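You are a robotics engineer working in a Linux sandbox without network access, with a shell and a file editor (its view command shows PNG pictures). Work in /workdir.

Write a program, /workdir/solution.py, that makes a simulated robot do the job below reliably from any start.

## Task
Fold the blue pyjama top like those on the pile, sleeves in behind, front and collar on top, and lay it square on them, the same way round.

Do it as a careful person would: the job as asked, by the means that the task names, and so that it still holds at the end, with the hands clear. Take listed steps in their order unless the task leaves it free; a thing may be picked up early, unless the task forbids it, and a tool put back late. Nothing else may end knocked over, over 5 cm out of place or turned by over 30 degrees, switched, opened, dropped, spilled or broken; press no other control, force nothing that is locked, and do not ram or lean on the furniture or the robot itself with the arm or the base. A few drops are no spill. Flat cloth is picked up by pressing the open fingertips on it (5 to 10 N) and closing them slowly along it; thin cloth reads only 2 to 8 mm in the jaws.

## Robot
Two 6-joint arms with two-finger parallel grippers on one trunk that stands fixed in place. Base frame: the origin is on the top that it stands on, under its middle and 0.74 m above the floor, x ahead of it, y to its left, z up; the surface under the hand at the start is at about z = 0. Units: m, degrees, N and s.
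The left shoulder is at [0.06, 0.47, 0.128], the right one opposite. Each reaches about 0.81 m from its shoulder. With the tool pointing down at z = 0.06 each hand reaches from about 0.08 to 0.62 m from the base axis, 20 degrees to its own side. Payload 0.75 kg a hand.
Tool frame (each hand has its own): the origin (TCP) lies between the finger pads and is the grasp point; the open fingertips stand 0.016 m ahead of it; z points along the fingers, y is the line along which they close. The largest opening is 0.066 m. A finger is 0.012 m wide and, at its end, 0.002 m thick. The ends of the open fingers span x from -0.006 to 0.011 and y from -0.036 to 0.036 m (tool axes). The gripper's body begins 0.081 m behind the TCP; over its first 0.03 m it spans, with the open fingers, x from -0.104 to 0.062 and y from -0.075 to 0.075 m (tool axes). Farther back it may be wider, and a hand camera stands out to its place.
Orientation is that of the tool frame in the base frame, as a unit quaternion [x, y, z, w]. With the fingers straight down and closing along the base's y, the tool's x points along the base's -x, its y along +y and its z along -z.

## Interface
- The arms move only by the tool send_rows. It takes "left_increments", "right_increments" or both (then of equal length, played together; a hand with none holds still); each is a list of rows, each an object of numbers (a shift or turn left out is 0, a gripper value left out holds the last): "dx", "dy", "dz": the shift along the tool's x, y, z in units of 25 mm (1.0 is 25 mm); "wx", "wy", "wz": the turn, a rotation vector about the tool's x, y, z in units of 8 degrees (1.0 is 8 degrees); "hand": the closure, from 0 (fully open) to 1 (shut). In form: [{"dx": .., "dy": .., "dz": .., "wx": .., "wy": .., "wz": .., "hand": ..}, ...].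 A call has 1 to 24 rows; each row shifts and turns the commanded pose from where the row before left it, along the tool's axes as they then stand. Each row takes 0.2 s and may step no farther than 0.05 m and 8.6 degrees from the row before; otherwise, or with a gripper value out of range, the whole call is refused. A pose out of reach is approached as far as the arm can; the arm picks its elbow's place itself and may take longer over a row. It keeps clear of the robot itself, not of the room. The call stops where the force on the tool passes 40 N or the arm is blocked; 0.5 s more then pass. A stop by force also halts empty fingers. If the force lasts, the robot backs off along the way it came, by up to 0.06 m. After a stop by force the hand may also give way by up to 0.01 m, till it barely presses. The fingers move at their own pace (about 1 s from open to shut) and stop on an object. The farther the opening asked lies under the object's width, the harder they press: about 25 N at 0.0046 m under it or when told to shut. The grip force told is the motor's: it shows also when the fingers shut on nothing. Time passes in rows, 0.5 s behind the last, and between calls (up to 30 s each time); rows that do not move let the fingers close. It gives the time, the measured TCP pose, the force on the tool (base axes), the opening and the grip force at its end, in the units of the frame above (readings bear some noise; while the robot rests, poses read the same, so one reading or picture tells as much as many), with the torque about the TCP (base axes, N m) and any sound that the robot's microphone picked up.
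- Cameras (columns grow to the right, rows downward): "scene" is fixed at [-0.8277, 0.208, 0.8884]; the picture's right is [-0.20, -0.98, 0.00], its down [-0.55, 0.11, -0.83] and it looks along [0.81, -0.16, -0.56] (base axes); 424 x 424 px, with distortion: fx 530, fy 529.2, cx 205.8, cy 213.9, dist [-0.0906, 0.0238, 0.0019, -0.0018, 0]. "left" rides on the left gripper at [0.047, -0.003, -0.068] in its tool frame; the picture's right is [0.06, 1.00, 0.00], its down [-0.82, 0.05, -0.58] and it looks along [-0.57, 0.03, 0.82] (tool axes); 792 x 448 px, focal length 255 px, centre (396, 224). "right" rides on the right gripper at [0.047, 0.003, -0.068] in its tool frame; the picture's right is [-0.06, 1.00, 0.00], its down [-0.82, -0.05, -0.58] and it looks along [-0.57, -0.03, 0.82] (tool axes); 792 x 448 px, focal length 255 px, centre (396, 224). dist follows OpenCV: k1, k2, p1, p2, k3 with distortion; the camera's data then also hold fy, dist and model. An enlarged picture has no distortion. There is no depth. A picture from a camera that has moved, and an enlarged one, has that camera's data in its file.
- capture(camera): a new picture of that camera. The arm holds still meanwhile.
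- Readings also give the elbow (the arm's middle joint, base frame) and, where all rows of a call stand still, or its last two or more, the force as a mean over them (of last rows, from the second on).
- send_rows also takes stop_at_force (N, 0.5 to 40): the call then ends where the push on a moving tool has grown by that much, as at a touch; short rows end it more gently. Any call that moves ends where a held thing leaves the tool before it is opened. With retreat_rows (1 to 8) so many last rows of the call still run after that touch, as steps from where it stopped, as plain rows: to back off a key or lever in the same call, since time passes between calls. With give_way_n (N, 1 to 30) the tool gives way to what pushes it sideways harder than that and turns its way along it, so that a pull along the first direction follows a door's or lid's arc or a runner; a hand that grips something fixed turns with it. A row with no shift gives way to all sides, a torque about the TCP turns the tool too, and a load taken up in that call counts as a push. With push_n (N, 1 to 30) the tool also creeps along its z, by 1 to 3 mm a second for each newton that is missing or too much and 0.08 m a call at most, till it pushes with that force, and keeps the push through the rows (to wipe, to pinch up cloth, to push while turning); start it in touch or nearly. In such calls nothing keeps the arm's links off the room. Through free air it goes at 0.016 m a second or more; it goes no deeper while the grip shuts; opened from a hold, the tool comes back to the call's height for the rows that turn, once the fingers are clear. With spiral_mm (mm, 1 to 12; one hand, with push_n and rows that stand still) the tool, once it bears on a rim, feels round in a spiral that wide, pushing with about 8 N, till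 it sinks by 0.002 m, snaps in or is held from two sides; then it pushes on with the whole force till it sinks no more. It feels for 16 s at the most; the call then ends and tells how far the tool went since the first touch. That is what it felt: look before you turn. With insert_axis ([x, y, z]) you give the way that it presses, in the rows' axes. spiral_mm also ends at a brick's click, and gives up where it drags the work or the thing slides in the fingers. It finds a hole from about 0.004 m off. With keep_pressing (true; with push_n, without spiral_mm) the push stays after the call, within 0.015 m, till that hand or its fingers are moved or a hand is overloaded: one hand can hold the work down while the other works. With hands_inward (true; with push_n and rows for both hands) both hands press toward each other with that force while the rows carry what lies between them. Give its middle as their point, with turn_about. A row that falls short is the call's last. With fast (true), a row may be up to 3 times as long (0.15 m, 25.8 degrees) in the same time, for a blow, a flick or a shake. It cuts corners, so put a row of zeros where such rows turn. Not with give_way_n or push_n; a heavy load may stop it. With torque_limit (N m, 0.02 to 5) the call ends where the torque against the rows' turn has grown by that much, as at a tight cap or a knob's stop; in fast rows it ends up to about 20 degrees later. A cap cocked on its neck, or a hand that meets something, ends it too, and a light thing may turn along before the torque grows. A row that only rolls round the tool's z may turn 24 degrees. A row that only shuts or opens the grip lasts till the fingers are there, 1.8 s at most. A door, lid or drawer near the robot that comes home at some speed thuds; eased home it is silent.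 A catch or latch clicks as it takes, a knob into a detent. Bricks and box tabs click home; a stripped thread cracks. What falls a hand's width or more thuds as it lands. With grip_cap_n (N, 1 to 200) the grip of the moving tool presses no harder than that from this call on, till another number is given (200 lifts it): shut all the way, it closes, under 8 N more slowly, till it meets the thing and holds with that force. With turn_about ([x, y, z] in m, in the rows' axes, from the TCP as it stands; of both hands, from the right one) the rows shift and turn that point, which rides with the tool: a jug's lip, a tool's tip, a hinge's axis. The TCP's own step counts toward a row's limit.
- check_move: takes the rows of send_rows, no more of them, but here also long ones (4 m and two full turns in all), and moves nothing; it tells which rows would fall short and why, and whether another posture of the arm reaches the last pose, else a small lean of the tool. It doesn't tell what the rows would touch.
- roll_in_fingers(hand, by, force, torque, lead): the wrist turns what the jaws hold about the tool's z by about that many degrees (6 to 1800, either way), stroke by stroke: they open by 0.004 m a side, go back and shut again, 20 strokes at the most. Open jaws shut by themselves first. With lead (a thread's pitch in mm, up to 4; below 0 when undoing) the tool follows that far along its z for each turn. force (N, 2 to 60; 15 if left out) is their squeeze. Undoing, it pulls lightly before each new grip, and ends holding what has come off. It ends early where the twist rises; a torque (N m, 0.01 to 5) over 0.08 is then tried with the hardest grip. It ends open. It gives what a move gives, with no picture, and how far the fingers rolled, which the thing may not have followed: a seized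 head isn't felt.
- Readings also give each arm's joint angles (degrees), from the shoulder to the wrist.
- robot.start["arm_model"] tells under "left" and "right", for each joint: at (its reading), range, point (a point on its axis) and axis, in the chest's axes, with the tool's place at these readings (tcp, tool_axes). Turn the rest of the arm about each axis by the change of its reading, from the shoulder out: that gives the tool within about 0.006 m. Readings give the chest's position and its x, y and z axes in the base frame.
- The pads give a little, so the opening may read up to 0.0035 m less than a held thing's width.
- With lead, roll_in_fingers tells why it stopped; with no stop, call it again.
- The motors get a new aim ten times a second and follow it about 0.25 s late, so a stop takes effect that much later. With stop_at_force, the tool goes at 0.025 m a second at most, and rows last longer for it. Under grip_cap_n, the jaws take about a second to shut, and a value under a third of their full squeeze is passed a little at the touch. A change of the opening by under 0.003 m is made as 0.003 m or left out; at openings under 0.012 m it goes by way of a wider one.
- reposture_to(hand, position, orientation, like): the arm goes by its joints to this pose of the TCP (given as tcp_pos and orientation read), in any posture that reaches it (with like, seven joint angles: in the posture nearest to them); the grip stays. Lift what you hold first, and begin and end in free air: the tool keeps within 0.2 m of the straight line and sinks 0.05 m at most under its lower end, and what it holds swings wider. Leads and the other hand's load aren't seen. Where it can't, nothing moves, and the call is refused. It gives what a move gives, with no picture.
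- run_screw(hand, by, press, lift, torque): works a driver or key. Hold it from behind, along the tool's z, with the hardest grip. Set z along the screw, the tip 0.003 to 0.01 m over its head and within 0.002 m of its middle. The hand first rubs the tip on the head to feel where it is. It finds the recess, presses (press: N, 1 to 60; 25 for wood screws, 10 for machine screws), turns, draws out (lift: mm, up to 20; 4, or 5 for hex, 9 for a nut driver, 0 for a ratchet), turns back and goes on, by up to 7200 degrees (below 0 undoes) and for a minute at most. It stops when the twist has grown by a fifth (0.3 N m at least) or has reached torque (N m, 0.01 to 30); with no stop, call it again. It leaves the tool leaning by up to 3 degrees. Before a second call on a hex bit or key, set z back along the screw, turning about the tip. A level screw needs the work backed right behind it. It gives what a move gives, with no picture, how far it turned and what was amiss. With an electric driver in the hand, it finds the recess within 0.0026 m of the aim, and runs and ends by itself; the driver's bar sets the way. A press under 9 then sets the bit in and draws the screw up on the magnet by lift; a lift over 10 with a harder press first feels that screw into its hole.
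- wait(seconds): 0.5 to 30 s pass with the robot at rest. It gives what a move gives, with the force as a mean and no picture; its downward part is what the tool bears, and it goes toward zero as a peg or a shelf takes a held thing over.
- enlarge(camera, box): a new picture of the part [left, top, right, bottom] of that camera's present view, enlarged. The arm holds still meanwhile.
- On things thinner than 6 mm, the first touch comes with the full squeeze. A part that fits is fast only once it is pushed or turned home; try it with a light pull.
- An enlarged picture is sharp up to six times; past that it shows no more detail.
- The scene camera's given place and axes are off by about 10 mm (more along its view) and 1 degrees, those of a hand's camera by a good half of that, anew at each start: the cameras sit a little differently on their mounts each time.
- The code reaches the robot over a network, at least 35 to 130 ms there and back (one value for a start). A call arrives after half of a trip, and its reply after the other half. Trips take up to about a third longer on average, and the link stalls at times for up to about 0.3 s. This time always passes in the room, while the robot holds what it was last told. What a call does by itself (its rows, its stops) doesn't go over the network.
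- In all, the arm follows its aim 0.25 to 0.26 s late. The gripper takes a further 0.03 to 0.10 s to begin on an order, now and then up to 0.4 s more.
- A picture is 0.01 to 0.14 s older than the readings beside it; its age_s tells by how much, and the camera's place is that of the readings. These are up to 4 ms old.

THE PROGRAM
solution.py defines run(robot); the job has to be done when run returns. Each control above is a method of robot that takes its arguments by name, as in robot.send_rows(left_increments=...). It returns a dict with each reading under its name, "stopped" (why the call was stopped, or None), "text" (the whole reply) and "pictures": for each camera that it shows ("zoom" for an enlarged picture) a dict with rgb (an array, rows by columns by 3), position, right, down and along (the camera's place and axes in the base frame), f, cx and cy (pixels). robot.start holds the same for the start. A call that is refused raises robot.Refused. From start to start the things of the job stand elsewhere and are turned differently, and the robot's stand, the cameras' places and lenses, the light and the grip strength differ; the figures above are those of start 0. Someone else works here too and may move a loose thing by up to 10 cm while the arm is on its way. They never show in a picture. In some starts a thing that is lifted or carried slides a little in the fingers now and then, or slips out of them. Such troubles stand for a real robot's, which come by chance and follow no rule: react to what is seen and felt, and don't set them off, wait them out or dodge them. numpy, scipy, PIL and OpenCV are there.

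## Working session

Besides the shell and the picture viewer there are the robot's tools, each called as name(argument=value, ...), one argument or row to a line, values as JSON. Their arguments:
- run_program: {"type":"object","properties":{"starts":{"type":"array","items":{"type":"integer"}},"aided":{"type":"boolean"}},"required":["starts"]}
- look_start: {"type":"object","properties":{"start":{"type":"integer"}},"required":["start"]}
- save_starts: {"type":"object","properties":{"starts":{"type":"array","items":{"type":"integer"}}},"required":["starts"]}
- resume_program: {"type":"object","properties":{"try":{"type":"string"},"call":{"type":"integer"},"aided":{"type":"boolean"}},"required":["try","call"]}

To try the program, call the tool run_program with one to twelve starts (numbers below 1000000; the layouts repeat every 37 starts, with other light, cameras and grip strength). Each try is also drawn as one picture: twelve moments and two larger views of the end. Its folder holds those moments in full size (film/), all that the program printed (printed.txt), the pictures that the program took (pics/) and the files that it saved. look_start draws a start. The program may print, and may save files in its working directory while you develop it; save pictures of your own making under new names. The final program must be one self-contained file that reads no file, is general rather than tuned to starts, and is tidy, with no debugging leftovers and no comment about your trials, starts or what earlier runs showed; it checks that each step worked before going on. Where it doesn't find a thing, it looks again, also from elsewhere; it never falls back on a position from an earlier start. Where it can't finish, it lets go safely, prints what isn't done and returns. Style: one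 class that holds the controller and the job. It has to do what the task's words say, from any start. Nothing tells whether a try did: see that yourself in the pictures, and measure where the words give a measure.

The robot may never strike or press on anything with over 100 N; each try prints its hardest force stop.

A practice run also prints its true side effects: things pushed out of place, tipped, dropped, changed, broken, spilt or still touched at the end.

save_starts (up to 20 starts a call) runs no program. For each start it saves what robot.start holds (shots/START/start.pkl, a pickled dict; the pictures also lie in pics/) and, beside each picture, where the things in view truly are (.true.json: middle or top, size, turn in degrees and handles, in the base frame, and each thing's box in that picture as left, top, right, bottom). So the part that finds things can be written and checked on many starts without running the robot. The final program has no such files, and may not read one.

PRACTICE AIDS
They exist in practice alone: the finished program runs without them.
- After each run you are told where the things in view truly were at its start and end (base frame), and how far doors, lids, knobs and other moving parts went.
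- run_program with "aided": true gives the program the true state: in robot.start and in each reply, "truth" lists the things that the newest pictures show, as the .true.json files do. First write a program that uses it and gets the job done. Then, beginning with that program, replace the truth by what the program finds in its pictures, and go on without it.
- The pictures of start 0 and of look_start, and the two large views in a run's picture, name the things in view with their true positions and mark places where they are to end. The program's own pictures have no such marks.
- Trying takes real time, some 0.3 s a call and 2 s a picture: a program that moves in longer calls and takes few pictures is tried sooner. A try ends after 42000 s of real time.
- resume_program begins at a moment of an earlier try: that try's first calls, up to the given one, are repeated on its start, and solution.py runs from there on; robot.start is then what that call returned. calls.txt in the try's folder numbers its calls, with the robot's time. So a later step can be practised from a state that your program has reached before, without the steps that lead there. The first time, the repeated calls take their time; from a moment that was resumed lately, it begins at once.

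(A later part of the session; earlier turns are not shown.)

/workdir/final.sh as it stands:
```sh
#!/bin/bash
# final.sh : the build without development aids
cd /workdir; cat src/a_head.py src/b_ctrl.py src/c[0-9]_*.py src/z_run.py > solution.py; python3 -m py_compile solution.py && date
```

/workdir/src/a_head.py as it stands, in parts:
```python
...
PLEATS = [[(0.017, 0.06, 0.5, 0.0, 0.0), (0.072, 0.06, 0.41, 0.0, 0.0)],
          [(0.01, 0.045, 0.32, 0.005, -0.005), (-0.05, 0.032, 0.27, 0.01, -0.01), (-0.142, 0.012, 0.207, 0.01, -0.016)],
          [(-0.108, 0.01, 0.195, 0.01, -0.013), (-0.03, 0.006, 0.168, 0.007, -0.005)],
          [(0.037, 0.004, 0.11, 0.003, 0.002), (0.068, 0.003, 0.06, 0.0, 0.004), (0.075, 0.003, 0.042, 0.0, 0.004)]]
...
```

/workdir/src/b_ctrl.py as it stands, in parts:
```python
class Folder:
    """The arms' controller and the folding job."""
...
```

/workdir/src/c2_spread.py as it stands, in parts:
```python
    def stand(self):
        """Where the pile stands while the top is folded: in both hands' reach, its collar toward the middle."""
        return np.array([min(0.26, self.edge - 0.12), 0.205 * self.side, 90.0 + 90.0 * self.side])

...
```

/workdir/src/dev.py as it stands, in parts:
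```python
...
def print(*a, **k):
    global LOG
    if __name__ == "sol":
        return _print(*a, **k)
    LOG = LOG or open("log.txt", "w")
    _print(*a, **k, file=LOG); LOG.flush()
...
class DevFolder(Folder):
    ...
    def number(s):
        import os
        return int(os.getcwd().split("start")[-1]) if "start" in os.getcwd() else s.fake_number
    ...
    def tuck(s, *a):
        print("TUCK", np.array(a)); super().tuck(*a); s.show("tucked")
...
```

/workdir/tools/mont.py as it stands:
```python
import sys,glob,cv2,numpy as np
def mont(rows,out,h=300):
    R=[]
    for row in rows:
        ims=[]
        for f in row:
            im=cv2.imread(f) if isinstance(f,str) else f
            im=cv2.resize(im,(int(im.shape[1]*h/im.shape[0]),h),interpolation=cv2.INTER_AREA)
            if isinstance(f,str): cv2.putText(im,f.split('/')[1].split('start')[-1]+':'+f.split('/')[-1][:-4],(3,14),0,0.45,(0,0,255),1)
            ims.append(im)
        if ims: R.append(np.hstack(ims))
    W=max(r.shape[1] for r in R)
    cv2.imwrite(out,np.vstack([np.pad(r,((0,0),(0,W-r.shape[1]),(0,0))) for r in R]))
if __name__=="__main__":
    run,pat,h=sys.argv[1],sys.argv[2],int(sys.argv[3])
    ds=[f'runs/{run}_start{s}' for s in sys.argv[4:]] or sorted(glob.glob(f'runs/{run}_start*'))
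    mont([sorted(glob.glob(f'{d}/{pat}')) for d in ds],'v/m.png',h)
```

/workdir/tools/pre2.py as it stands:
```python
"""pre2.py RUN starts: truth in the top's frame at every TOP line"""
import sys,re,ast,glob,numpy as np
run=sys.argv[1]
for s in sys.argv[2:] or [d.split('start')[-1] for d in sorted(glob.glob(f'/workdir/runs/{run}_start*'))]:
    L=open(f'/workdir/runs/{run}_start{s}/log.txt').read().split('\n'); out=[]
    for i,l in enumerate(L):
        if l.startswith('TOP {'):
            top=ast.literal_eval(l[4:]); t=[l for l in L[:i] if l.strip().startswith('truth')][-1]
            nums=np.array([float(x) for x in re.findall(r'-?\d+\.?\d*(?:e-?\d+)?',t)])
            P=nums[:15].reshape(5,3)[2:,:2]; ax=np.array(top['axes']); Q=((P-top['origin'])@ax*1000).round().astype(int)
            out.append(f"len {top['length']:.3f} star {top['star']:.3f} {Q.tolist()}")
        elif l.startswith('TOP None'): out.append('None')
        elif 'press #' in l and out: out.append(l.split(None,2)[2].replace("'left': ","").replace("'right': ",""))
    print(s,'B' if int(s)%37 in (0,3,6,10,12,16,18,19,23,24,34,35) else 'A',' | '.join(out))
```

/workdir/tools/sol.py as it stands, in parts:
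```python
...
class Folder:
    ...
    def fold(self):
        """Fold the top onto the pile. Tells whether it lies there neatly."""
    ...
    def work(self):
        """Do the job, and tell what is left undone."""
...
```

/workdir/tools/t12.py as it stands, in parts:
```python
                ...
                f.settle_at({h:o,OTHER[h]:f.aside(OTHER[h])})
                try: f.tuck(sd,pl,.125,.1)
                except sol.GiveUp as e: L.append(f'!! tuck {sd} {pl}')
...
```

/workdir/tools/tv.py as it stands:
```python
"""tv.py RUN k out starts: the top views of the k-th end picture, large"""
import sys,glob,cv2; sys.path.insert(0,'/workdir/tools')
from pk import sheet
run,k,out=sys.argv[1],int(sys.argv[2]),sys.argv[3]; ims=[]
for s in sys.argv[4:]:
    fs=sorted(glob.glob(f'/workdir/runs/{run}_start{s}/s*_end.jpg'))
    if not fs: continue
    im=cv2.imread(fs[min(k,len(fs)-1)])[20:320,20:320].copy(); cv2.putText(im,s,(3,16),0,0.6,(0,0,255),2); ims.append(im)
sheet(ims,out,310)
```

```bash
cd /workdir && grep -n "def stand" -A3 src/*.py | head; sed -i 's/np.array(\[min(0.26, self.edge - 0.12), 0.205/np.array([min(0.265 - 0.008 * self.side, self.edge - 0.12), 0.205/' src/c2_spread.py src/c1_push.py; grep -n "0.205 \* self.side" src/*.py
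cat > src/z_run.py <<'E'


def run(robot):
    Folder(robot).work()
E
cat > src/e21.py <<'E'
def skewed(k):
    w = [[0, 0], [0.5, 1, 1], [0.8, 0.3], [0, 0, 0]]
    return dict(PLEATS=[[(a, o, z, t, sk + k * u) for (a, o, z, t, sk), u in zip(st, ws)] for st, ws in zip(PLEATS, w)])
VARS = [skewed(0.0), skewed(-0.018), skewed(-0.036)]
STARTS = [232, 225, 238, 257, 240, 246, 256, 241, 228, 223, 255, 231]
PLAN = {n: VARS[k % 3] for k, n in enumerate(STARTS)}
def experiment(f):
    V = PLAN.get(f.number(), {}); globals().update(V); print(V); f.tag = "heap"
    n = []; tuck = DevFolder.tuck
    DevFolder.tuck = lambda s, *a: (n.append(1), tuck(s, *a))
    print("NEAT", f.fold())
    if n: f.finish()
E
sed -i 's/f.tuck(sd,pl,.125,.1)/f.tuck(sd,pl,.125,.1,.058)/' tools/t12.py
./build.sh e21; python3 -c "print([s%37 for s in [232, 225, 238, 257, 240, 246, 256, 241, 228, 223, 255, 231]])"
(VAR=2 python3 tools/t12.py 0 3 6 10 12 16 18 19 23 > /tmp/o1 2>&1 &  VAR=2 python3 tools/t12.py 1 4 5 33 9 22 35 24 34 > /tmp/o2 2>&1; wait); cut -c1-330 /tmp/o1 /tmp/o2
```

```text
src/c2_spread.py:2:    def stand(self):
src/c2_spread.py-3-        """Where the pile stands while the top is folded: in both hands' reach, its collar toward the middle."""
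src/c2_spread.py-4-        return np.array([min(0.26, self.edge - 0.12), 0.205 * self.side, 90.0 + 90.0 * self.side])
src/c2_spread.py-5-
src/c2_spread.py:4:        return np.array([min(0.265 - 0.008 * self.side, self.edge - 0.12), 0.205 * self.side, 90.0 + 90.0 * self.side])
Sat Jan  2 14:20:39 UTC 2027
[10, 3, 16, 35, 18, 24, 34, 19, 6, 1, 33, 9]
0 -1 ok [ 0.273 -0.187 -7.117] t 206 cpu 5 [] []
3 -1 ok [ 0.286 -0.209  0.992] t 211 cpu 6 [] []
6 -1 ok [ 0.266 -0.193 -3.936] t 209 cpu 6 [] []
10 -1 ok [ 0.261 -0.215  5.007] t 210 cpu 5 [] []
12 -1 ok [ 0.291 -0.196  0.825] t 208 cpu 6 [] []
16 -1 ok [ 0.274 -0.22   2.47 ] t 207 cpu 6 [] []
18 -1 ok [ 0.255 -0.204 -0.813] t 210 cpu 6 [] []
19 -1 ok [ 0.277 -0.215  6.798] t 210 cpu 5 [] []
23 -1 ok [ 0.259 -0.192  3.666] t 208 cpu 5 [] []
1 1 ok [  0.257   0.223 172.883] t 211 cpu 5 [] []
4 1 ok [  0.27    0.201 180.992] t 207 cpu 6 [] []
5 1 ok [  0.243   0.217 176.064] t 210 cpu 6 [] []
33 1 ok [  0.23    0.195 185.007] t 212 cpu 5 [] []
9 1 ok [  0.275   0.214 180.825] t 207 cpu 6 [] []
22 1 ok [  0.258   0.19  182.47 ] t 212 cpu 6 [] []
35 -1 ok [ 0.255 -0.204 -0.813] t 210 cpu 5 [] []
24 -1 ok [ 0.277 -0.215  6.798] t 210 cpu 5 [] []
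34 -1 ok [ 0.259 -0.192  3.666] t 206 cpu 5 [] []
```

run_program(
  starts=[232,225,238,257,240,246,256,241,228,223,255,231],
  aided=true,
)

```text
start 232: the program ran to its end; ended at 379 s after 338 calls; force stops 0; side effects: pyjama pile was pushed out of place; picture: runs/028_start232/film.png
truly, at the start (base frame, m): blue pyjama top middle [0.174, 0.05, 0.028], its own corners (two of the hem, then the upper outer ends) [[0.204, 0.141, 0.004], [0.205, -0.069, 0.002], [0.165, 0.035, 0.001], [0.151, 0.049, 0.001]], the middle of its top edge [0.241, 0.014, 0.002], 16% lying open; dial middle [0.548, -0.64, 0.048], turned to 0.0 degrees (shut 0.0, open 355.0); kitchen timer middle [0.548, -0.64, 0.017], turned -105.0 degrees; folded pink pyjama top middle [0.206, -0.266, 0.039], turned -61.0 degrees; folded green pyjama top middle [0.199, -0.246, 0.013], turned -64.0 degrees
truly, at the end (base frame, m): blue pyjama top middle [0.275, -0.223, 0.067], its own corners (two of the hem, then the upper outer ends) [[0.229, -0.193, 0.056], [0.298, -0.278, 0.053], [0.329, -0.149, 0.057], [0.221, -0.13, 0.053]], the middle of its top edge [0.271, -0.116, 0.052], 21% lying open; dial middle [0.548, -0.64, 0.048], turned to 0.0 degrees (shut 0.0, open 355.0); kitchen timer middle [0.548, -0.64, 0.017], turned -105.0 degrees; folded pink pyjama top middle [0.283, -0.211, 0.039], turned 4.0 degrees
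truly, parts that move: dial turns from 0 (shut) to 355 (open) degrees: 0 at the start, 0 to 0 on the way, 0 at the end

start 225: the program ran to its end; ended at 361 s after 324 calls; force stops 0; side effects: pyjama pile was pushed out of place; picture: runs/028_start225/film.png
truly, at the start (base frame, m): blue pyjama top middle [0.177, 0.206, 0.028], its own corners (two of the hem, then the upper outer ends) [[0.148, 0.297, 0.004], [0.272, 0.127, 0.002], [0.178, 0.188, 0.001], [0.159, 0.191, 0.001]], the middle of its top edge [0.253, 0.215, 0.002], 15% lying open; dial middle [0.548, -0.54, 0.048], turned to 0.0 degrees (shut 0.0, open 355.0); kitchen timer middle [0.548, -0.54, 0.017], turned -105.0 degrees; folded pink pyjama top middle [0.23, -0.298, 0.039], turned -103.0 degrees; folded green pyjama top middle [0.242, -0.288, 0.013], turned -105.0 degrees
truly, at the end (base frame, m): blue pyjama top middle [0.269, -0.21, 0.067], its own corners (two of the hem, then the upper outer ends) [[0.259, -0.178, 0.056], [0.302, -0.265, 0.053], [0.328, -0.148, 0.066], [0.2, -0.125, 0.053]], the middle of its top edge [0.259, -0.115, 0.059], 21% lying open; dial middle [0.548, -0.54, 0.048], turned to 0.0 degrees (shut 0.0, open 355.0); kitchen timer middle [0.548, -0.54, 0.017], turned -105.0 degrees
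truly, parts that move: dial turns from 0 (shut) to 355 (open) degrees: 0 at the start, 0 to 0 on the way, 0 at the end

start 238: the program ran to its end; ended at 384 s after 335 calls; force stops 0; side effects: pyjama pile was pushed out of place; picture: runs/028_start238/film.png
truly, at the start (base frame, m): blue pyjama top middle [0.157, 0.157, 0.028], its own corners (two of the hem, then the upper outer ends) [[0.205, 0.239, 0.004], [0.162, 0.034, 0.002], [0.145, 0.144, 0.001], [0.134, 0.16, 0.001]], the middle of its top edge [0.215, 0.107, 0.002], 16% lying open; dial middle [0.548, -0.54, 0.048], turned to 0.0 degrees (shut 0.0, open 355.0); kitchen timer middle [0.548, -0.54, 0.017], turned -105.0 degrees; folded pink pyjama top middle [0.234, -0.289, 0.039], turned -92.0 degrees; folded green pyjama top middle [0.24, -0.276, 0.013], turned -95.0 degrees
truly, at the end (base frame, m): blue pyjama top middle [0.264, -0.198, 0.069], its own corners (two of the hem, then the upper outer ends) [[0.216, -0.161, 0.056], [0.26, -0.238, 0.061], [0.339, -0.148, 0.062], [0.22, -0.127, 0.053]], the middle of its top edge [0.26, -0.112, 0.06], 22% lying open; dial middle [0.548, -0.54, 0.048], turned to 0.0 degrees (shut 0.0, open 355.0); kitchen timer middle [0.548, -0.54, 0.017], turned -105.0 degrees
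truly, parts that move: dial turns from 0 (shut) to 355 (open) degrees: 0 at the start, 0 to 0 on the way, 0 at the end

start 257: the program ran to its end; ended at 330 s after 282 calls; force stops 1, the hardest at 41 N; side effects: pyjama pile was pushed out of place; picture: runs/028_start257/film.png
truly, at the start (base frame, m): blue pyjama top middle [0.154, 0.159, 0.028], its own corners (two of the hem, then the upper outer ends) [[0.186, 0.249, 0.004], [0.182, 0.04, 0.002], [0.144, 0.145, 0.001], [0.131, 0.158, 0.001]], the middle of its top edge [0.22, 0.121, 0.002], 16% lying open; dial middle [0.548, -0.54, 0.048], turned to 0.0 degrees (shut 0.0, open 355.0); kitchen timer middle [0.548, -0.54, 0.017], turned -105.0 degrees; folded pink pyjama top middle [0.249, -0.135, 0.039], turned -64.0 degrees; folded green pyjama top middle [0.241, -0.116, 0.013], turned -67.0 degrees
truly, at the end (base frame, m): blue pyjama top middle [0.319, 0.047, 0.018], its own corners (two of the hem, then the upper outer ends) [[0.356, 0.421, 0.002], [0.373, -0.182, 0.061], [0.15, -0.056, 0.001], [0.291, 0.214, 0.001]], the middle of its top edge [0.191, 0.089, 0.002], 55% lying open; folded pink pyjama top middle [0.284, -0.207, 0.039], turned -7.0 degrees; folded green pyjama top middle [0.267, -0.2, 0.013], turned -8.0 degrees
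truly, parts that move: dial turns from 0 (shut) to 355 (open) degrees: 0 at the start, 0 to 0 on the way, 0 at the end
7, in experiment
    print("NEAT", f.fold())
                  ~~~~~~^^
  File "solution.py", line 1258, in fold
    top = self.lay_out()
  File "solution.py", line 1141, in lay_out
    raise RuntimeError("the blue top does not come to lie flat")
RuntimeError: the blue top does not come to lie flat

start 240: the program ran to its end; ended at 359 s after 311 calls; force stops 0; side effects: pyjama pile was pushed out of place; picture: runs/028_start240/film.png
truly, at the start (base frame, m): blue pyjama top middle [0.151, 0.181, 0.028], its own corners (two of the hem, then the upper outer ends) [[0.16, 0.276, 0.004], [0.206, 0.072, 0.002], [0.145, 0.165, 0.001], [0.128, 0.175, 0.001]], the middle of its top edge [0.224, 0.16, 0.002], 15% lying open; dial middle [0.548, -0.54, 0.048], turned to 0.0 degrees (shut 0.0, open 355.0); kitchen timer middle [0.548, -0.54, 0.017], turned -105.0 degrees; folded pink pyjama top middle [0.138, -0.242, 0.039], turned -75.0 degrees; folded green pyjama top middle [0.129, -0.223, 0.013], turned -78.0 degrees
truly, at the end (base frame, m): blue pyjama top middle [0.252, -0.21, 0.067], its own corners (two of the hem, then the upper outer ends) [[0.201, -0.199, 0.055], [0.302, -0.274, 0.053], [0.309, -0.141, 0.055], [0.195, -0.116, 0.053]], the middle of its top edge [0.261, -0.1, 0.053], 21% lying open; dial middle [0.548, -0.54, 0.048], turned to 0.0 degrees (shut 0.0, open 355.0); kitchen timer middle [0.548, -0.54, 0.017], turned -105.0 degrees
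truly, parts that move: dial turns from 0 (shut) to 355 (open) degrees: 0 at the start, 0 to 0 on the way, 0 at the end

start 246: the program ran to its end; ended at 406 s after 352 calls; force stops 0; side effects: pyjama pile was pushed out of place; picture: runs/028_start246/film.png
truly, at the start (base frame, m): blue pyjama top middle [0.176, 0.076, 0.028], its own corners (two of the hem, then the upper outer ends) [[0.178, 0.172, 0.004], [0.24, -0.028, 0.002], [0.171, 0.06, 0.001], [0.154, 0.068, 0.001]], the middle of its top edge [0.25, 0.061, 0.002], 15% lying open; dial middle [0.548, -0.64, 0.048], turned to 0.0 degrees (shut 0.0, open 355.0); kitchen timer middle [0.548, -0.64, 0.017], turned -105.0 degrees; folded pink pyjama top middle [0.255, -0.26, 0.039], turned -111.0 degrees; folded green pyjama top middle [0.269, -0.253, 0.013], turned -114.0 degrees
truly, at the end (base frame, m): blue pyjama top middle [0.276, -0.202, 0.066], its own corners (two of the hem, then the upper outer ends) [[0.25, -0.171, 0.054], [0.307, -0.264, 0.055], [0.334, -0.127, 0.062], [0.221, -0.109, 0.053]], the middle of its top edge [0.282, -0.09, 0.061], 22% lying open; dial middle [0.548, -0.64, 0.048], turned to 0.0 degrees (shut 0.0, open 355.0); kitchen timer middle [0.548, -0.64, 0.017], turned -105.0 degrees
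truly, parts that move: dial turns from 0 (shut) to 355 (open) degrees: 0 at the start, 0 to 0 on the way, 0 at the end

start 256: the program ran to its end; ended at 400 s after 339 calls; force stops 0; side effects: pyjama pile was pushed out of place; picture: runs/028_start256/film.png
truly, at the start (base frame, m): blue pyjama top middle [0.182, 0.174, 0.028], its own corners (two of the hem, then the upper outer ends) [[0.21, 0.266, 0.004], [0.215, 0.056, 0.002], [0.173, 0.159, 0.001], [0.159, 0.172, 0.001]], the middle of its top edge [0.25, 0.139, 0.002], 15% lying open; dial middle [0.548, -0.54, 0.048], turned to 0.0 degrees (shut 0.0, open 355.0); kitchen timer middle [0.548, -0.54, 0.017], turned -105.0 degrees; folded pink pyjama top middle [0.18, -0.26, 0.039], turned -104.0 degrees; folded green pyjama top middle [0.192, -0.251, 0.013], turned -107.0 degrees
truly, at the end (base frame, m): blue pyjama top middle [0.282, -0.225, 0.066], its own corners (two of the hem, then the upper outer ends) [[0.234, -0.193, 0.056], [0.296, -0.274, 0.053], [0.343, -0.158, 0.062], [0.212, -0.13, 0.053]], the middle of its top edge [0.281, -0.112, 0.057], 23% lying open; dial middle [0.548, -0.54, 0.048], turned to 0.0 degrees (shut 0.0, open 355.0); kitchen timer middle [0.548, -0.54, 0.017], turned -105.0 degrees; folded pink pyjama top middle [0.285, -0.208, 0.039], turned 4.0 degrees
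truly, parts that move: dial turns from 0 (shut) to 355 (open) degrees: 0 at the start, 0 to 0 on the way, 0 at the end

start 241: the program ran to its end; ended at 348 s after 288 calls; force stops 0; side effects: pyjama pile was pushed out of place; picture: runs/028_start241/film.png
truly, at the start (base frame, m): blue pyjama top middle [0.15, 0.179, 0.028], its own corners (two of the hem, then the upper outer ends) [[0.147, 0.275, 0.004], [0.218, 0.078, 0.002], [0.146, 0.162, 0.001], [0.128, 0.17, 0.001]], the middle of its top edge [0.225, 0.168, 0.002], 16% lying open; dial middle [0.548, -0.54, 0.048], turned to 0.0 degrees (shut 0.0, open 355.0); kitchen timer middle [0.548, -0.54, 0.017], turned -105.0 degrees; folded pink pyjama top middle [0.249, -0.24, 0.039], turned -124.0 degrees; folded green pyjama top middle [0.266, -0.238, 0.013], turned -126.0 degrees
truly, at the end (base frame, m): blue pyjama top middle [0.273, -0.212, 0.067], its own corners (two of the hem, then the upper outer ends) [[0.226, -0.174, 0.056], [0.304, -0.256, 0.053], [0.333, -0.137, 0.061], [0.198, -0.129, 0.053]], the middle of its top edge [0.266, -0.106, 0.054], 22% lying open; dial middle [0.548, -0.54, 0.048], turned to 0.0 degrees (shut 0.0, open 355.0); kitchen timer middle [0.548, -0.54, 0.017], turned -105.0 degrees
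truly, parts that move: dial turns from 0 (shut) to 355 (open) degrees: 0 at the start, 0 to 0 on the way, 0 at the end

start 228: the program ran to its end; ended at 330 s after 284 calls; force stops 0; side effects: pyjama pile was pushed out of place; picture: runs/028_start228/film.png
truly, at the start (base frame, m): blue pyjama top middle [0.189, 0.23, 0.028], its own corners (two of the hem, then the upper outer ends) [[0.187, 0.326, 0.004], [0.256, 0.128, 0.002], [0.185, 0.214, 0.001], [0.167, 0.222, 0.001]], the middle of its top edge [0.264, 0.218, 0.002], 15% lying open; dial middle [0.548, -0.54, 0.048], turned to 0.0 degrees (shut 0.0, open 355.0); kitchen timer middle [0.548, -0.54, 0.017], turned -105.0 degrees; folded pink pyjama top middle [0.235, -0.254, 0.039], turned -58.0 degrees; folded green pyjama top middle [0.23, -0.235, 0.013], turned -61.0 degrees
truly, at the end (base frame, m): blue pyjama top middle [0.259, -0.221, 0.07], its own corners (two of the hem, then the upper outer ends) [[0.212, -0.16, 0.056], [0.302, -0.28, 0.054], [0.339, -0.153, 0.053], [0.246, -0.154, 0.058]], the middle of its top edge [0.235, -0.121, 0.064], 20% lying open; dial middle [0.548, -0.54, 0.048], turned to 0.0 degrees (shut 0.0, open 355.0); kitchen timer middle [0.548, -0.54, 0.017], turned -105.0 degrees
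truly, parts that move: dial turns from 0 (shut) to 355 (open) degrees: 0 at the start, 0 to 0 on the way, 0 at the end

start 223: the program ran to its end; ended at 417 s after 342 calls; force stops 0; side effects: pyjama pile was pushed out of place; picture: runs/028_start223/film.png
truly, at the start (base frame, m): blue pyjama top middle [0.333, -0.177, 0.028], its own corners (two of the hem, then the upper outer ends) [[0.315, -0.271, 0.004], [0.288, -0.063, 0.002], [0.341, -0.161, 0.001], [0.356, -0.173, 0.001]], the middle of its top edge [0.262, -0.15, 0.002], 16% lying open; folded pink pyjama top middle [0.292, 0.268, 0.039], turned 69.0 degrees; folded green pyjama top middle [0.278, 0.261, 0.013], turned 66.0 degrees
truly, at the end (base frame, m): blue pyjama top middle [0.25, 0.226, 0.067], its own corners (two of the hem, then the upper outer ends) [[0.292, 0.252, 0.055], [0.224, 0.259, 0.069], [0.183, 0.147, 0.053], [0.324, 0.139, 0.053]], the middle of its top edge [0.252, 0.109, 0.058], 24% lying open
truly, parts that move: dial turns from 0 (shut) to 355 (open) degrees: 0 at the start, 0 to 0 on the way, 0 at the end

start 255: the program ran to its end; ended at 379 s after 316 calls; force stops 0; side effects: pyjama pile was pushed out of place; picture: runs/028_start255/film.png
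truly, at the start (base frame, m): blue pyjama top middle [0.142, -0.128, 0.028], its own corners (two of the hem, then the upper outer ends) [[0.104, -0.216, 0.004], [0.122, -0.007, 0.002], [0.152, -0.114, 0.001], [0.165, -0.129, 0.001]], the middle of its top edge [0.079, -0.086, 0.002], 15% lying open
truly, at the end (base frame, m): blue pyjama top middle [0.219, 0.215, 0.067], its own corners (two of the hem, then the upper outer ends) [[0.26, 0.205, 0.055], [0.169, 0.263, 0.053], [0.172, 0.148, 0.053], [0.29, 0.137, 0.053]], the middle of its top edge [0.226, 0.107, 0.059], 23% lying open
truly, parts that move: dial turns from 0 (shut) to 355 (open) degrees: 0 at the start, 0 to 0 on the way, 0 at the end

start 231: the program ran to its end; ended at 351 s after 298 calls; force stops 0; side effects: pyjama pile was pushed out of place; picture: runs/028_start231/film.png
truly, at the start (base frame, m): blue pyjama top middle [0.273, -0.069, 0.028], its own corners (two of the hem, then the upper outer ends) [[0.263, -0.164, 0.004], [0.219, 0.041, 0.002], [0.279, -0.053, 0.001], [0.296, -0.063, 0.001]], the middle of its top edge [0.2, -0.048, 0.002], 16% lying open; folded pink pyjama top middle [0.197, 0.237, 0.039], turned 111.0 degrees; folded green pyjama top middle [0.208, 0.217, 0.013], turned 108.0 degrees
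truly, at the end (base frame, m): blue pyjama top middle [0.251, 0.224, 0.065], its own corners (two of the hem, then the upper outer ends) [[0.3, 0.262, 0.055], [0.227, 0.262, 0.058], [0.19, 0.149, 0.053], [0.317, 0.135, 0.053]], the middle of its top edge [0.244, 0.112, 0.059], 24% lying open
truly, parts that move: dial turns from 0 (shut) to 355 (open) degrees: 0 at the start, 0 to 0 on the way, 0 at the end
```

```bash
cd /workdir; S="232 257 256 223 225 240 241 255 238 246 228 231"; python3 tools/edges.py 028 0 $S; echo; python3 tools/edges.py 028 1 $S; python3 tools/pre2.py 028 $S; grep -H NEAT runs/028*/log.txt; python3 tools/tv.py 028 0 a $S; python3 tools/tv.py 028 1 b $S
```

```text
232 B far  -89 -102 -119 | near   90   86   92 | fold -111 -111  -96 | collar   98   87   84 | box -122 -114   93  103 | d   -6   -0 | 0.095
257 none
256 B far  -91 -107 -120 | near  102   94  104 | fold -115 -117 -100 | collar   98   87   92 | box -120 -119  105  105 | d   -5   -4 | 0.09
223 A far -101 -107 -108 | near  104  107  105 | fold -113 -118  -98 | collar   87   88   87 | box -109 -118  107   97 | d   -1    0 | 0.098
225 B far  -92 -108 -121 | near   95   91  102 | fold -109  -93  -91 | collar  100   93   90 | box -123 -112  103  106 | d   -2   -1 | 0.094
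240 B far  -91 -104 -115 | near   94   88   92 | fold -105  -95  -89 | collar  103   96   99 | box -117 -108   94  107 | d   -1    0 | 0.093
241 B far  -94 -113 -126 | near   94   94  102 | fold -102  -97  -96 | collar   97   90   97 | box -127 -105  102  103 | d   -4   -4 | 0.09
255 A far  -90  -96  -99 | near  107  107  107 | fold -109 -101 -100 | collar   87   87   94 | box  -99 -113  110   96 | d    0   -3 | 0.094
238 B far  -93 -107 -115 | near  104   84   94 | fold -116  -98  -90 | collar   93   92   95 | box -115 -118  104   97 | d   -5   -3 | 0.112
246 B far  -88 -104 -116 | near   99   96  101 | fold -119 -118  -98 | collar   92   89   90 | box -117 -122  101  103 | d    0   -4 | 0.09
228 B far  -81  -98 -109 | near   98   86   93 | fold  -98  -89  -82 | collar   94   99  101 | box -109  -99  101  104 | d   -0    3 | 0.103
231 A far  -99 -108 -112 | near  101  103  100 | fold -126 -120  -99 | collar   84   89   94 | box -112 -128  103  102 | d    1   -3 | 0.09

232 B far  -87  -97  -96 | near   92   89   94 | fold -104 -105  -96 | collar  102   88   85 | box  -99 -108   96  107 | d   -4   -0 | 0.095
257 none
256 B far  -91  -99 -106 | near  100   96  108 | fold -114 -118 -104 | collar  100   88   88 | box -107 -118  108  106 | d   -4   -5 | 0.091
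223 A far -100 -106 -108 | near  106  108  106 | fold -113 -117  -98 | collar   87   88   87 | box -108 -117  108   98 | d    0   -0 | 0.098
225 B far  -93 -105 -104 | near   93   91  103 | fold -100  -93  -91 | collar  105   94   91 | box -106 -100  104  110 | d   -2   -1 | 0.094
240 B far  -91 -102 -101 | near   93   89   94 | fold  -94  -92  -89 | collar  105   97   99 | box -108  -95   96  107 | d    0    0 | 0.095
241 B far  -90 -106 -109 | near   97   96  104 | fold -100  -95  -94 | collar  102   93   98 | box -110 -102  105  108 | d   -1   -2 | 0.092
255 A far  -90  -96  -98 | near  107  107  107 | fold -103  -98 -100 | collar   87   87   94 | box  -99 -106  110   97 | d    0   -3 | 0.095
238 B far  -94 -108 -117 | near   98   83   93 | fold -113  -90  -86 | collar  102   93   99 | box -117 -113   98  103 | d  -11  -17 | 0.112
246 B far  -90  -99 -104 | near   96   94  100 | fold -114 -114  -98 | collar   99   91   91 | box -104 -115  100  106 | d   -4  -17 | 0.09
228 B far  -83  -97 -110 | near   95   85   92 | fold  -88  -88  -84 | collar   93  100  101 | box -110  -92   98  103 | d   -1    2 | 0.103
231 A far  -97 -107 -111 | near  101  104  101 | fold -116 -118  -99 | collar   84   89   93 | box -111 -120  104  102 | d    2   -3 | 0.091
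232 B len 0.236 star 0.062 [[132, -162], [133, 159], [173, 1]] | 32 {7.1, 3.6} | len 0.198 star 0.091 [[147, -156], [156, 160], [197, -5]] | 45 {4.0, 6.1}
257 B len 0.234 star 0.061 [[122, -160], [119, 164], [160, 2]] | 32 {2.2, 3.5} | 35 {3.5} | None | 66 {3.2, 3.5} | None | 66 {2.6, 4.2} | None | 66 {0.0, 0.0} | 66 {1.6, 0.0} | None
256 B len 0.234 star 0.063 [[130, -164], [136, 159], [173, -3]] | 32 {4.6, 4.2} | len 0.196 star 0.092 [[142, -161], [159, 156], [189, -5]] | 45 {6.2, 6.8}
223 A len 0.234 star 0.065 [[131, -160], [136, 162], [173, 2]] | 32 {3.9, 5.0} | len 0.204 star 0.091 [[141, -157], [159, 157], [194, -2]] | 45 {7.6, 4.8}
225 B len 0.234 star 0.060 [[123, -164], [132, 158], [167, -5]] | 32 {4.8, 2.9} | len 0.200 star 0.090 [[133, -155], [139, 146], [176, -8]] | 45 {3.6, 6.5}
240 B len 0.230 star 0.063 [[134, -165], [138, 156], [176, -5]] | 32 {7.8, 6.7} | len 0.196 star 0.089 [[151, -161], [158, 154], [198, -8]] | 45 {6.1, 5.2}
241 B len 0.234 star 0.062 [[132, -166], [136, 158], [174, -5]] | 32 {3.6, 5.5} | len 0.192 star 0.092 [[143, -164], [157, 157], [196, -4]] | 45 {4.9, 4.4}
255 A len 0.222 star 0.058 [[113, -160], [124, 155], [160, -7]] | 32 {3.4, 5.0} | len 0.202 star 0.091 [[130, -161], [149, 157], [188, -4]] | 45 {6.7, 4.1}
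238 B len 0.232 star 0.061 [[128, -163], [134, 159], [171, -2]] | 32 {4.8, 5.6} | len 0.192 star 0.085 [[138, -149], [139, 155], [174, 3]] | 45 {6.1, 5.1}
246 B len 0.236 star 0.061 [[128, -168], [131, 154], [169, -6]] | 32 {4.7, 3.2} | len 0.196 star 0.089 [[147, -162], [151, 153], [191, -8]] | 45 {6.0, 5.5}
228 B len 0.230 star 0.053 [[123, -164], [115, 157], [166, -4]] | 32 {3.4, 5.9} | len 0.196 star 0.072 [[149, -139], [82, 167], [157, 11]] | 45 {6.2, 4.1}
231 A len 0.230 star 0.063 [[133, -158], [138, 163], [172, 5]] | 32 {5.0, 7.8} | len 0.202 star 0.088 [[147, -158], [156, 159], [192, 0]] | 45 {7.8, 8.3}
runs/028_start223/log.txt:NEAT True
runs/028_start225/log.txt:NEAT True
runs/028_start228/log.txt:NEAT True
runs/028_start231/log.txt:NEAT True
runs/028_start232/log.txt:NEAT True
runs/028_start238/log.txt:NEAT False
runs/028_start240/log.txt:NEAT True
runs/028_start241/log.txt:NEAT True
runs/028_start246/log.txt:NEAT True
runs/028_start255/log.txt:NEAT True
runs/028_start256/log.txt:NEAT True
runs/028_start257/log.txt:    print("NEAT", f.fold())
```

View /workdir/v/a.png

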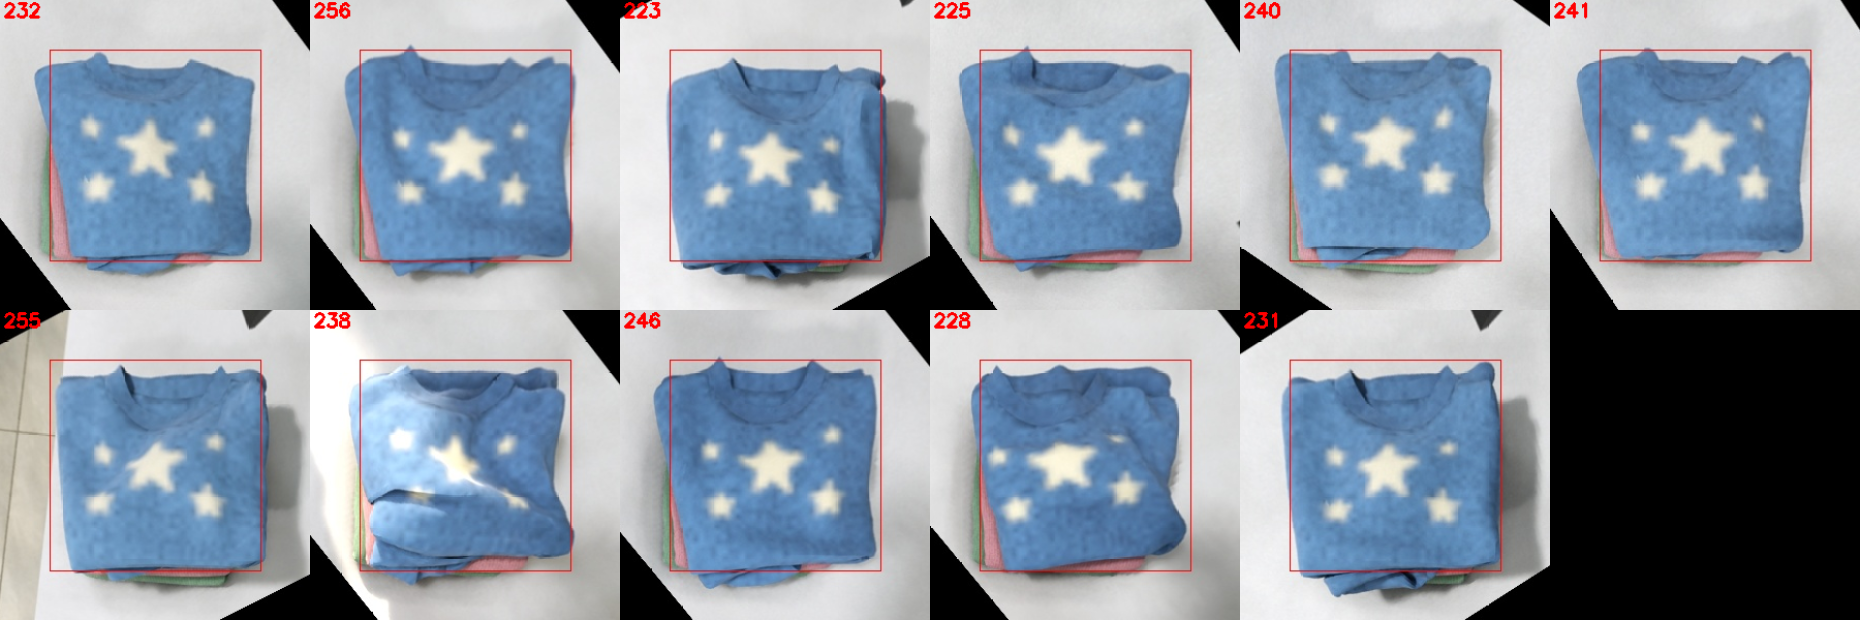

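View /workdir/v/b.png

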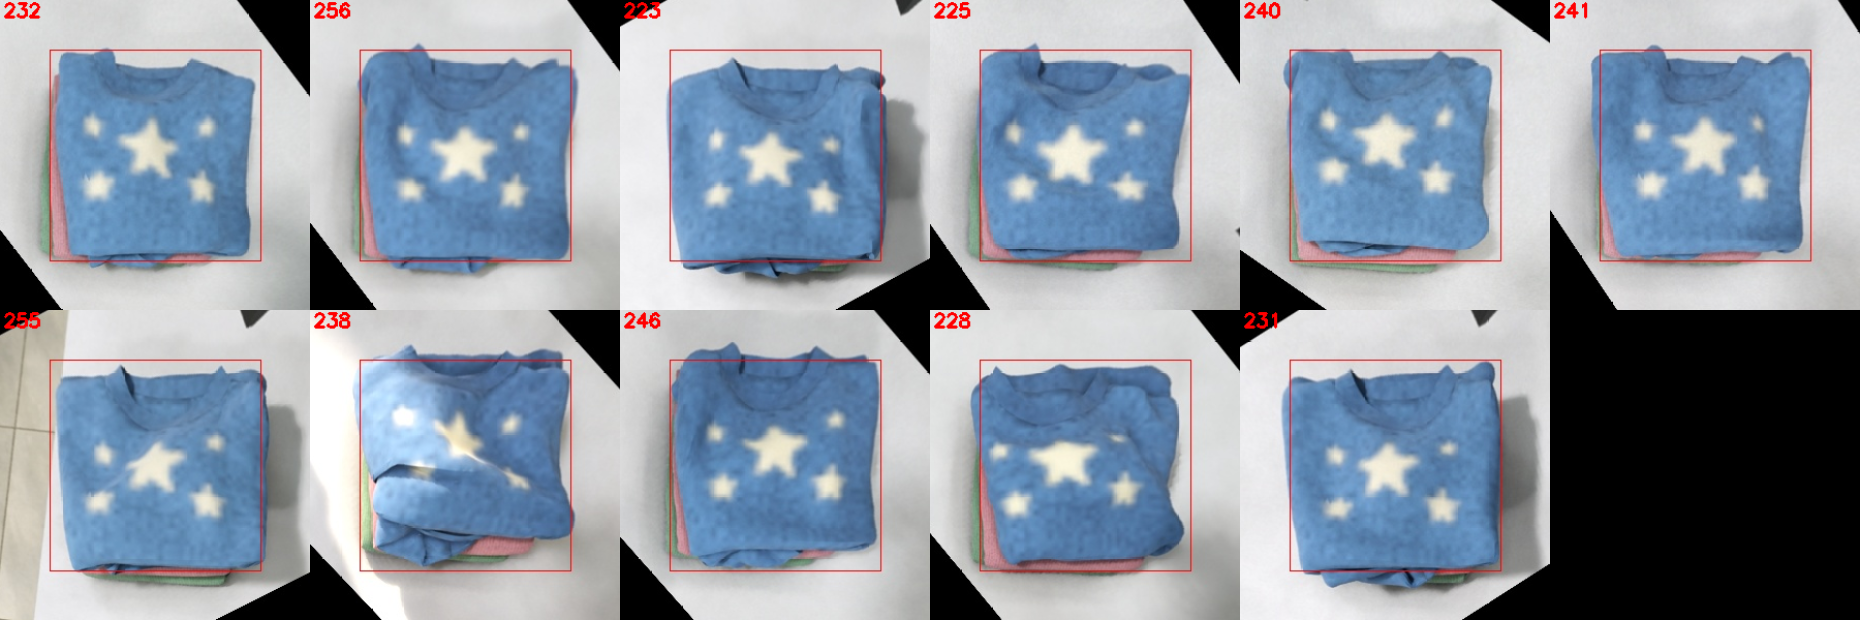

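```bash
cd /workdir && python3 tools/pk.py 028 'L#0,A#0' 330 a 257 228 238 225 232 240 && for s in 257 228 238 232; do echo == $s; grep -A7 -m1 "^TOP" runs/028_start$s/log.txt | cut -c1-260; done
```

```text
== 257
TOP {'origin': [0.256, 0.156], 'axes': [[1.0, 0.0], [0.0, 1.0]], 'length': 0.234, 'star': 0.061}
      press #181 32 {'left': 2.2, 'right': 3.5}
      press #185 35 {'left': 3.5}
[pinch True] #185 t=198.9 wall=1225 | l [0.388 0.243 0.02 ] e[-1. -1.  0.] F[-0.3, -1.5, 8.4] g3.5 | r [0.393 0.065 0.023] e[-1.  2. -1.] F[7.4, 10.3, 7.8] g3.5
[A] #196 t=210.5 wall=1387 | l [0.303 0.438 0.34 ] e[ 1.  1. -0.] F[5.4, -1.6, 4.5] g65.6 | r [ 0.302 -0.086  0.364] e[-1. -2.  5.] F[-6.1, -7.6, -8.1] g65.9
      truth [[0.259, 0.385, 0.008], [0.291, -0.042, 0.045], [0.436, 0.005, 0.003], [0.444, 0.319, 0.015]] [0.48, 0.16, 0.007] 0.054 [[0.277, 0.423, 0.009], [0.277, -0.05, 0.009], [0.488, 0.045, 0.009], [0.372, 0.404, 0.002]]
TOP None
[heap] #204 t=216.2 wall=1394 | l [0.304 0.48  0.337] e[ 2. -1. -3.] F[5.1, -0.9, 5.1] g65.6 | r [ 0.306 -0.146  0.43 ] e[ 2. -2.  2.] F[-2.5, -0.9, -4.1] g65.9
== 228
TOP {'origin': [0.198, 0.242], 'axes': [[0.999, -0.033], [0.033, 0.999]], 'length': 0.23, 'star': 0.053}
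      press #200 32 {'left': 3.4, 'right': 5.9}
[pinch True] #200 t=218.0 wall=1258 | l [0.325 0.333 0.023] e[-3.  0.  2.] F[-2.2, -0.6, 7.7] g3.4 | r [0.33  0.153 0.023] e[-3.  4.  1.] F[-7.8, -14.1, 7.1] g5.9
[A] #211 t=234.2 wall=1542 | l [0.3   0.434 0.343] e[-1. -0.  1.] F[5.0, -1.5, 4.9] g66.0 | r [ 0.3   -0.084  0.357] e[-2. -1.  0.] F[-5.8, -8.0, -8.1] g66.0
      truth [[0.284, 0.421, 0.005], [0.292, -0.032, 0.025], [0.387, 0.091, 0.005], [0.32, 0.397, 0.005]] [0.395, 0.241, 0.006] 0.061 [[0.212, -0.064, 0.009], [0.269, -0.103, 0.006], [0.425, 0.38, 0.009], [0.302, 0.44, 0.004]]
TOP {'origin': [0.238, 0.23], 'axes': [[1.0, 0.0], [0.0, 1.0]], 'length': 0.196, 'star': 0.072}
spot [ 0.27  -0.206  2.619] [ 0.272 -0.208  2.   ]
      carry l [0.385 0.13  0.08 ] lean  35/ 35 cant  -0 q [  37.   47.   50.   22.  111. -140.] r [0.256 0.13  0.08 ] lean  40/ 39 cant  15 q [ 84.  49.  50. -42.  68. 101.]
== 238
TOP {'origin': [0.244, 0.16], 'axes': [[0.999, -0.044], [0.044, 0.999]], 'length': 0.232, 'star': 0.061}
      press #194 32 {'left': 4.8, 'right': 5.6}
[pinch True] #194 t=211.6 wall=1026 | l [0.379 0.251 0.019] e[-1.  1.  1.] F[1.2, -2.8, 7.9] g4.8 | r [0.387 0.075 0.02 ] e[ 1. -0. -2.] F[-4.9, -8.8, 6.2] g5.6
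[A] #205 t=223.3 wall=1136 | l [0.302 0.437 0.342] e[-2.  1.  0.] F[5.2, -1.9, 5.7] g65.5 | r [ 0.303 -0.042  0.322] e[ 0.  1. -0.] F[-6.0, -9.5, -7.9] g66.0
      truth [[0.247, 0.42, 0.007], [0.279, -0.051, 0.036], [0.42, 0.019, 0.002], [0.437, 0.323, 0.007]] [0.464, 0.169, 0.006] 0.045 [[0.244, 0.419, 0.007], [0.249, -0.039, 0.007], [0.481, 0.041, 0.008], [0.472, 0.314, 0.002]]
TOP {'origin': [0.29, 0.175], 'axes': [[0.999, 0.05], [-0.05, 0.999]], 'length': 0.192, 'star': 0.085}
spot [ 0.276 -0.207  3.426] [ 0.278 -0.202  3.   ]
      carry l [0.445 0.067 0.08 ] lean   5/  5 cant   5 q [  44.   46.   45.    7.   90. -139.] r [0.303 0.074 0.08 ] lean  35/ 35 cant   0 q [ 77.  49.  47. -35.  80.  85.]
== 232
TOP {'origin': [0.264, 0.158], 'axes': [[0.999, -0.043], [0.043, 0.999]], 'length': 0.236, 'star': 0.062}
      press #188 32 {'left': 7.1, 'right': 3.6}
[pinch True] #188 t=201.9 wall=1029 | l [0.396 0.252 0.02 ] e[-7. -3.  0.] F[-1.6, -1.1, 6.8] g7.1 | r [0.404 0.07  0.022] e[-1.  1. -1.] F[-7.4, -11.5, 6.6] g3.6
[A] #199 t=213.2 wall=1147 | l [0.303 0.436 0.346] e[0. 1. 4.] F[5.5, -0.6, 4.8] g65.9 | r [ 0.301 -0.085  0.358] e[-1. -1.  0.] F[-5.3, -6.6, -7.9] g65.5
      truth [[0.291, 0.432, 0.011], [0.288, -0.051, 0.042], [0.456, 0.011, 0.004], [0.455, 0.327, 0.004]] [0.501, 0.164, 0.007] 0.048 [[0.283, 0.427, 0.015], [0.284, -0.063, 0.023], [0.502, 0.037, 0.011], [0.493, 0.3, 0.01]]
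TOP {'origin': [0.304, 0.162], 'axes': [[0.999, -0.033], [0.033, 0.999]], 'length': 0.198, 'star': 0.091}
spot [ 0.277 -0.214  3.845] [ 0.283 -0.211  4.   ]
      carry l [0.473 0.067 0.08 ] lean  -5/  0 cant   5 q [  44.   44.   49.   -0.   80. -133.] r [0.325 0.062 0.08 ] lean  35/ 35 cant   0 q [ 75.  44.  55. -35.  72.  81.]
```

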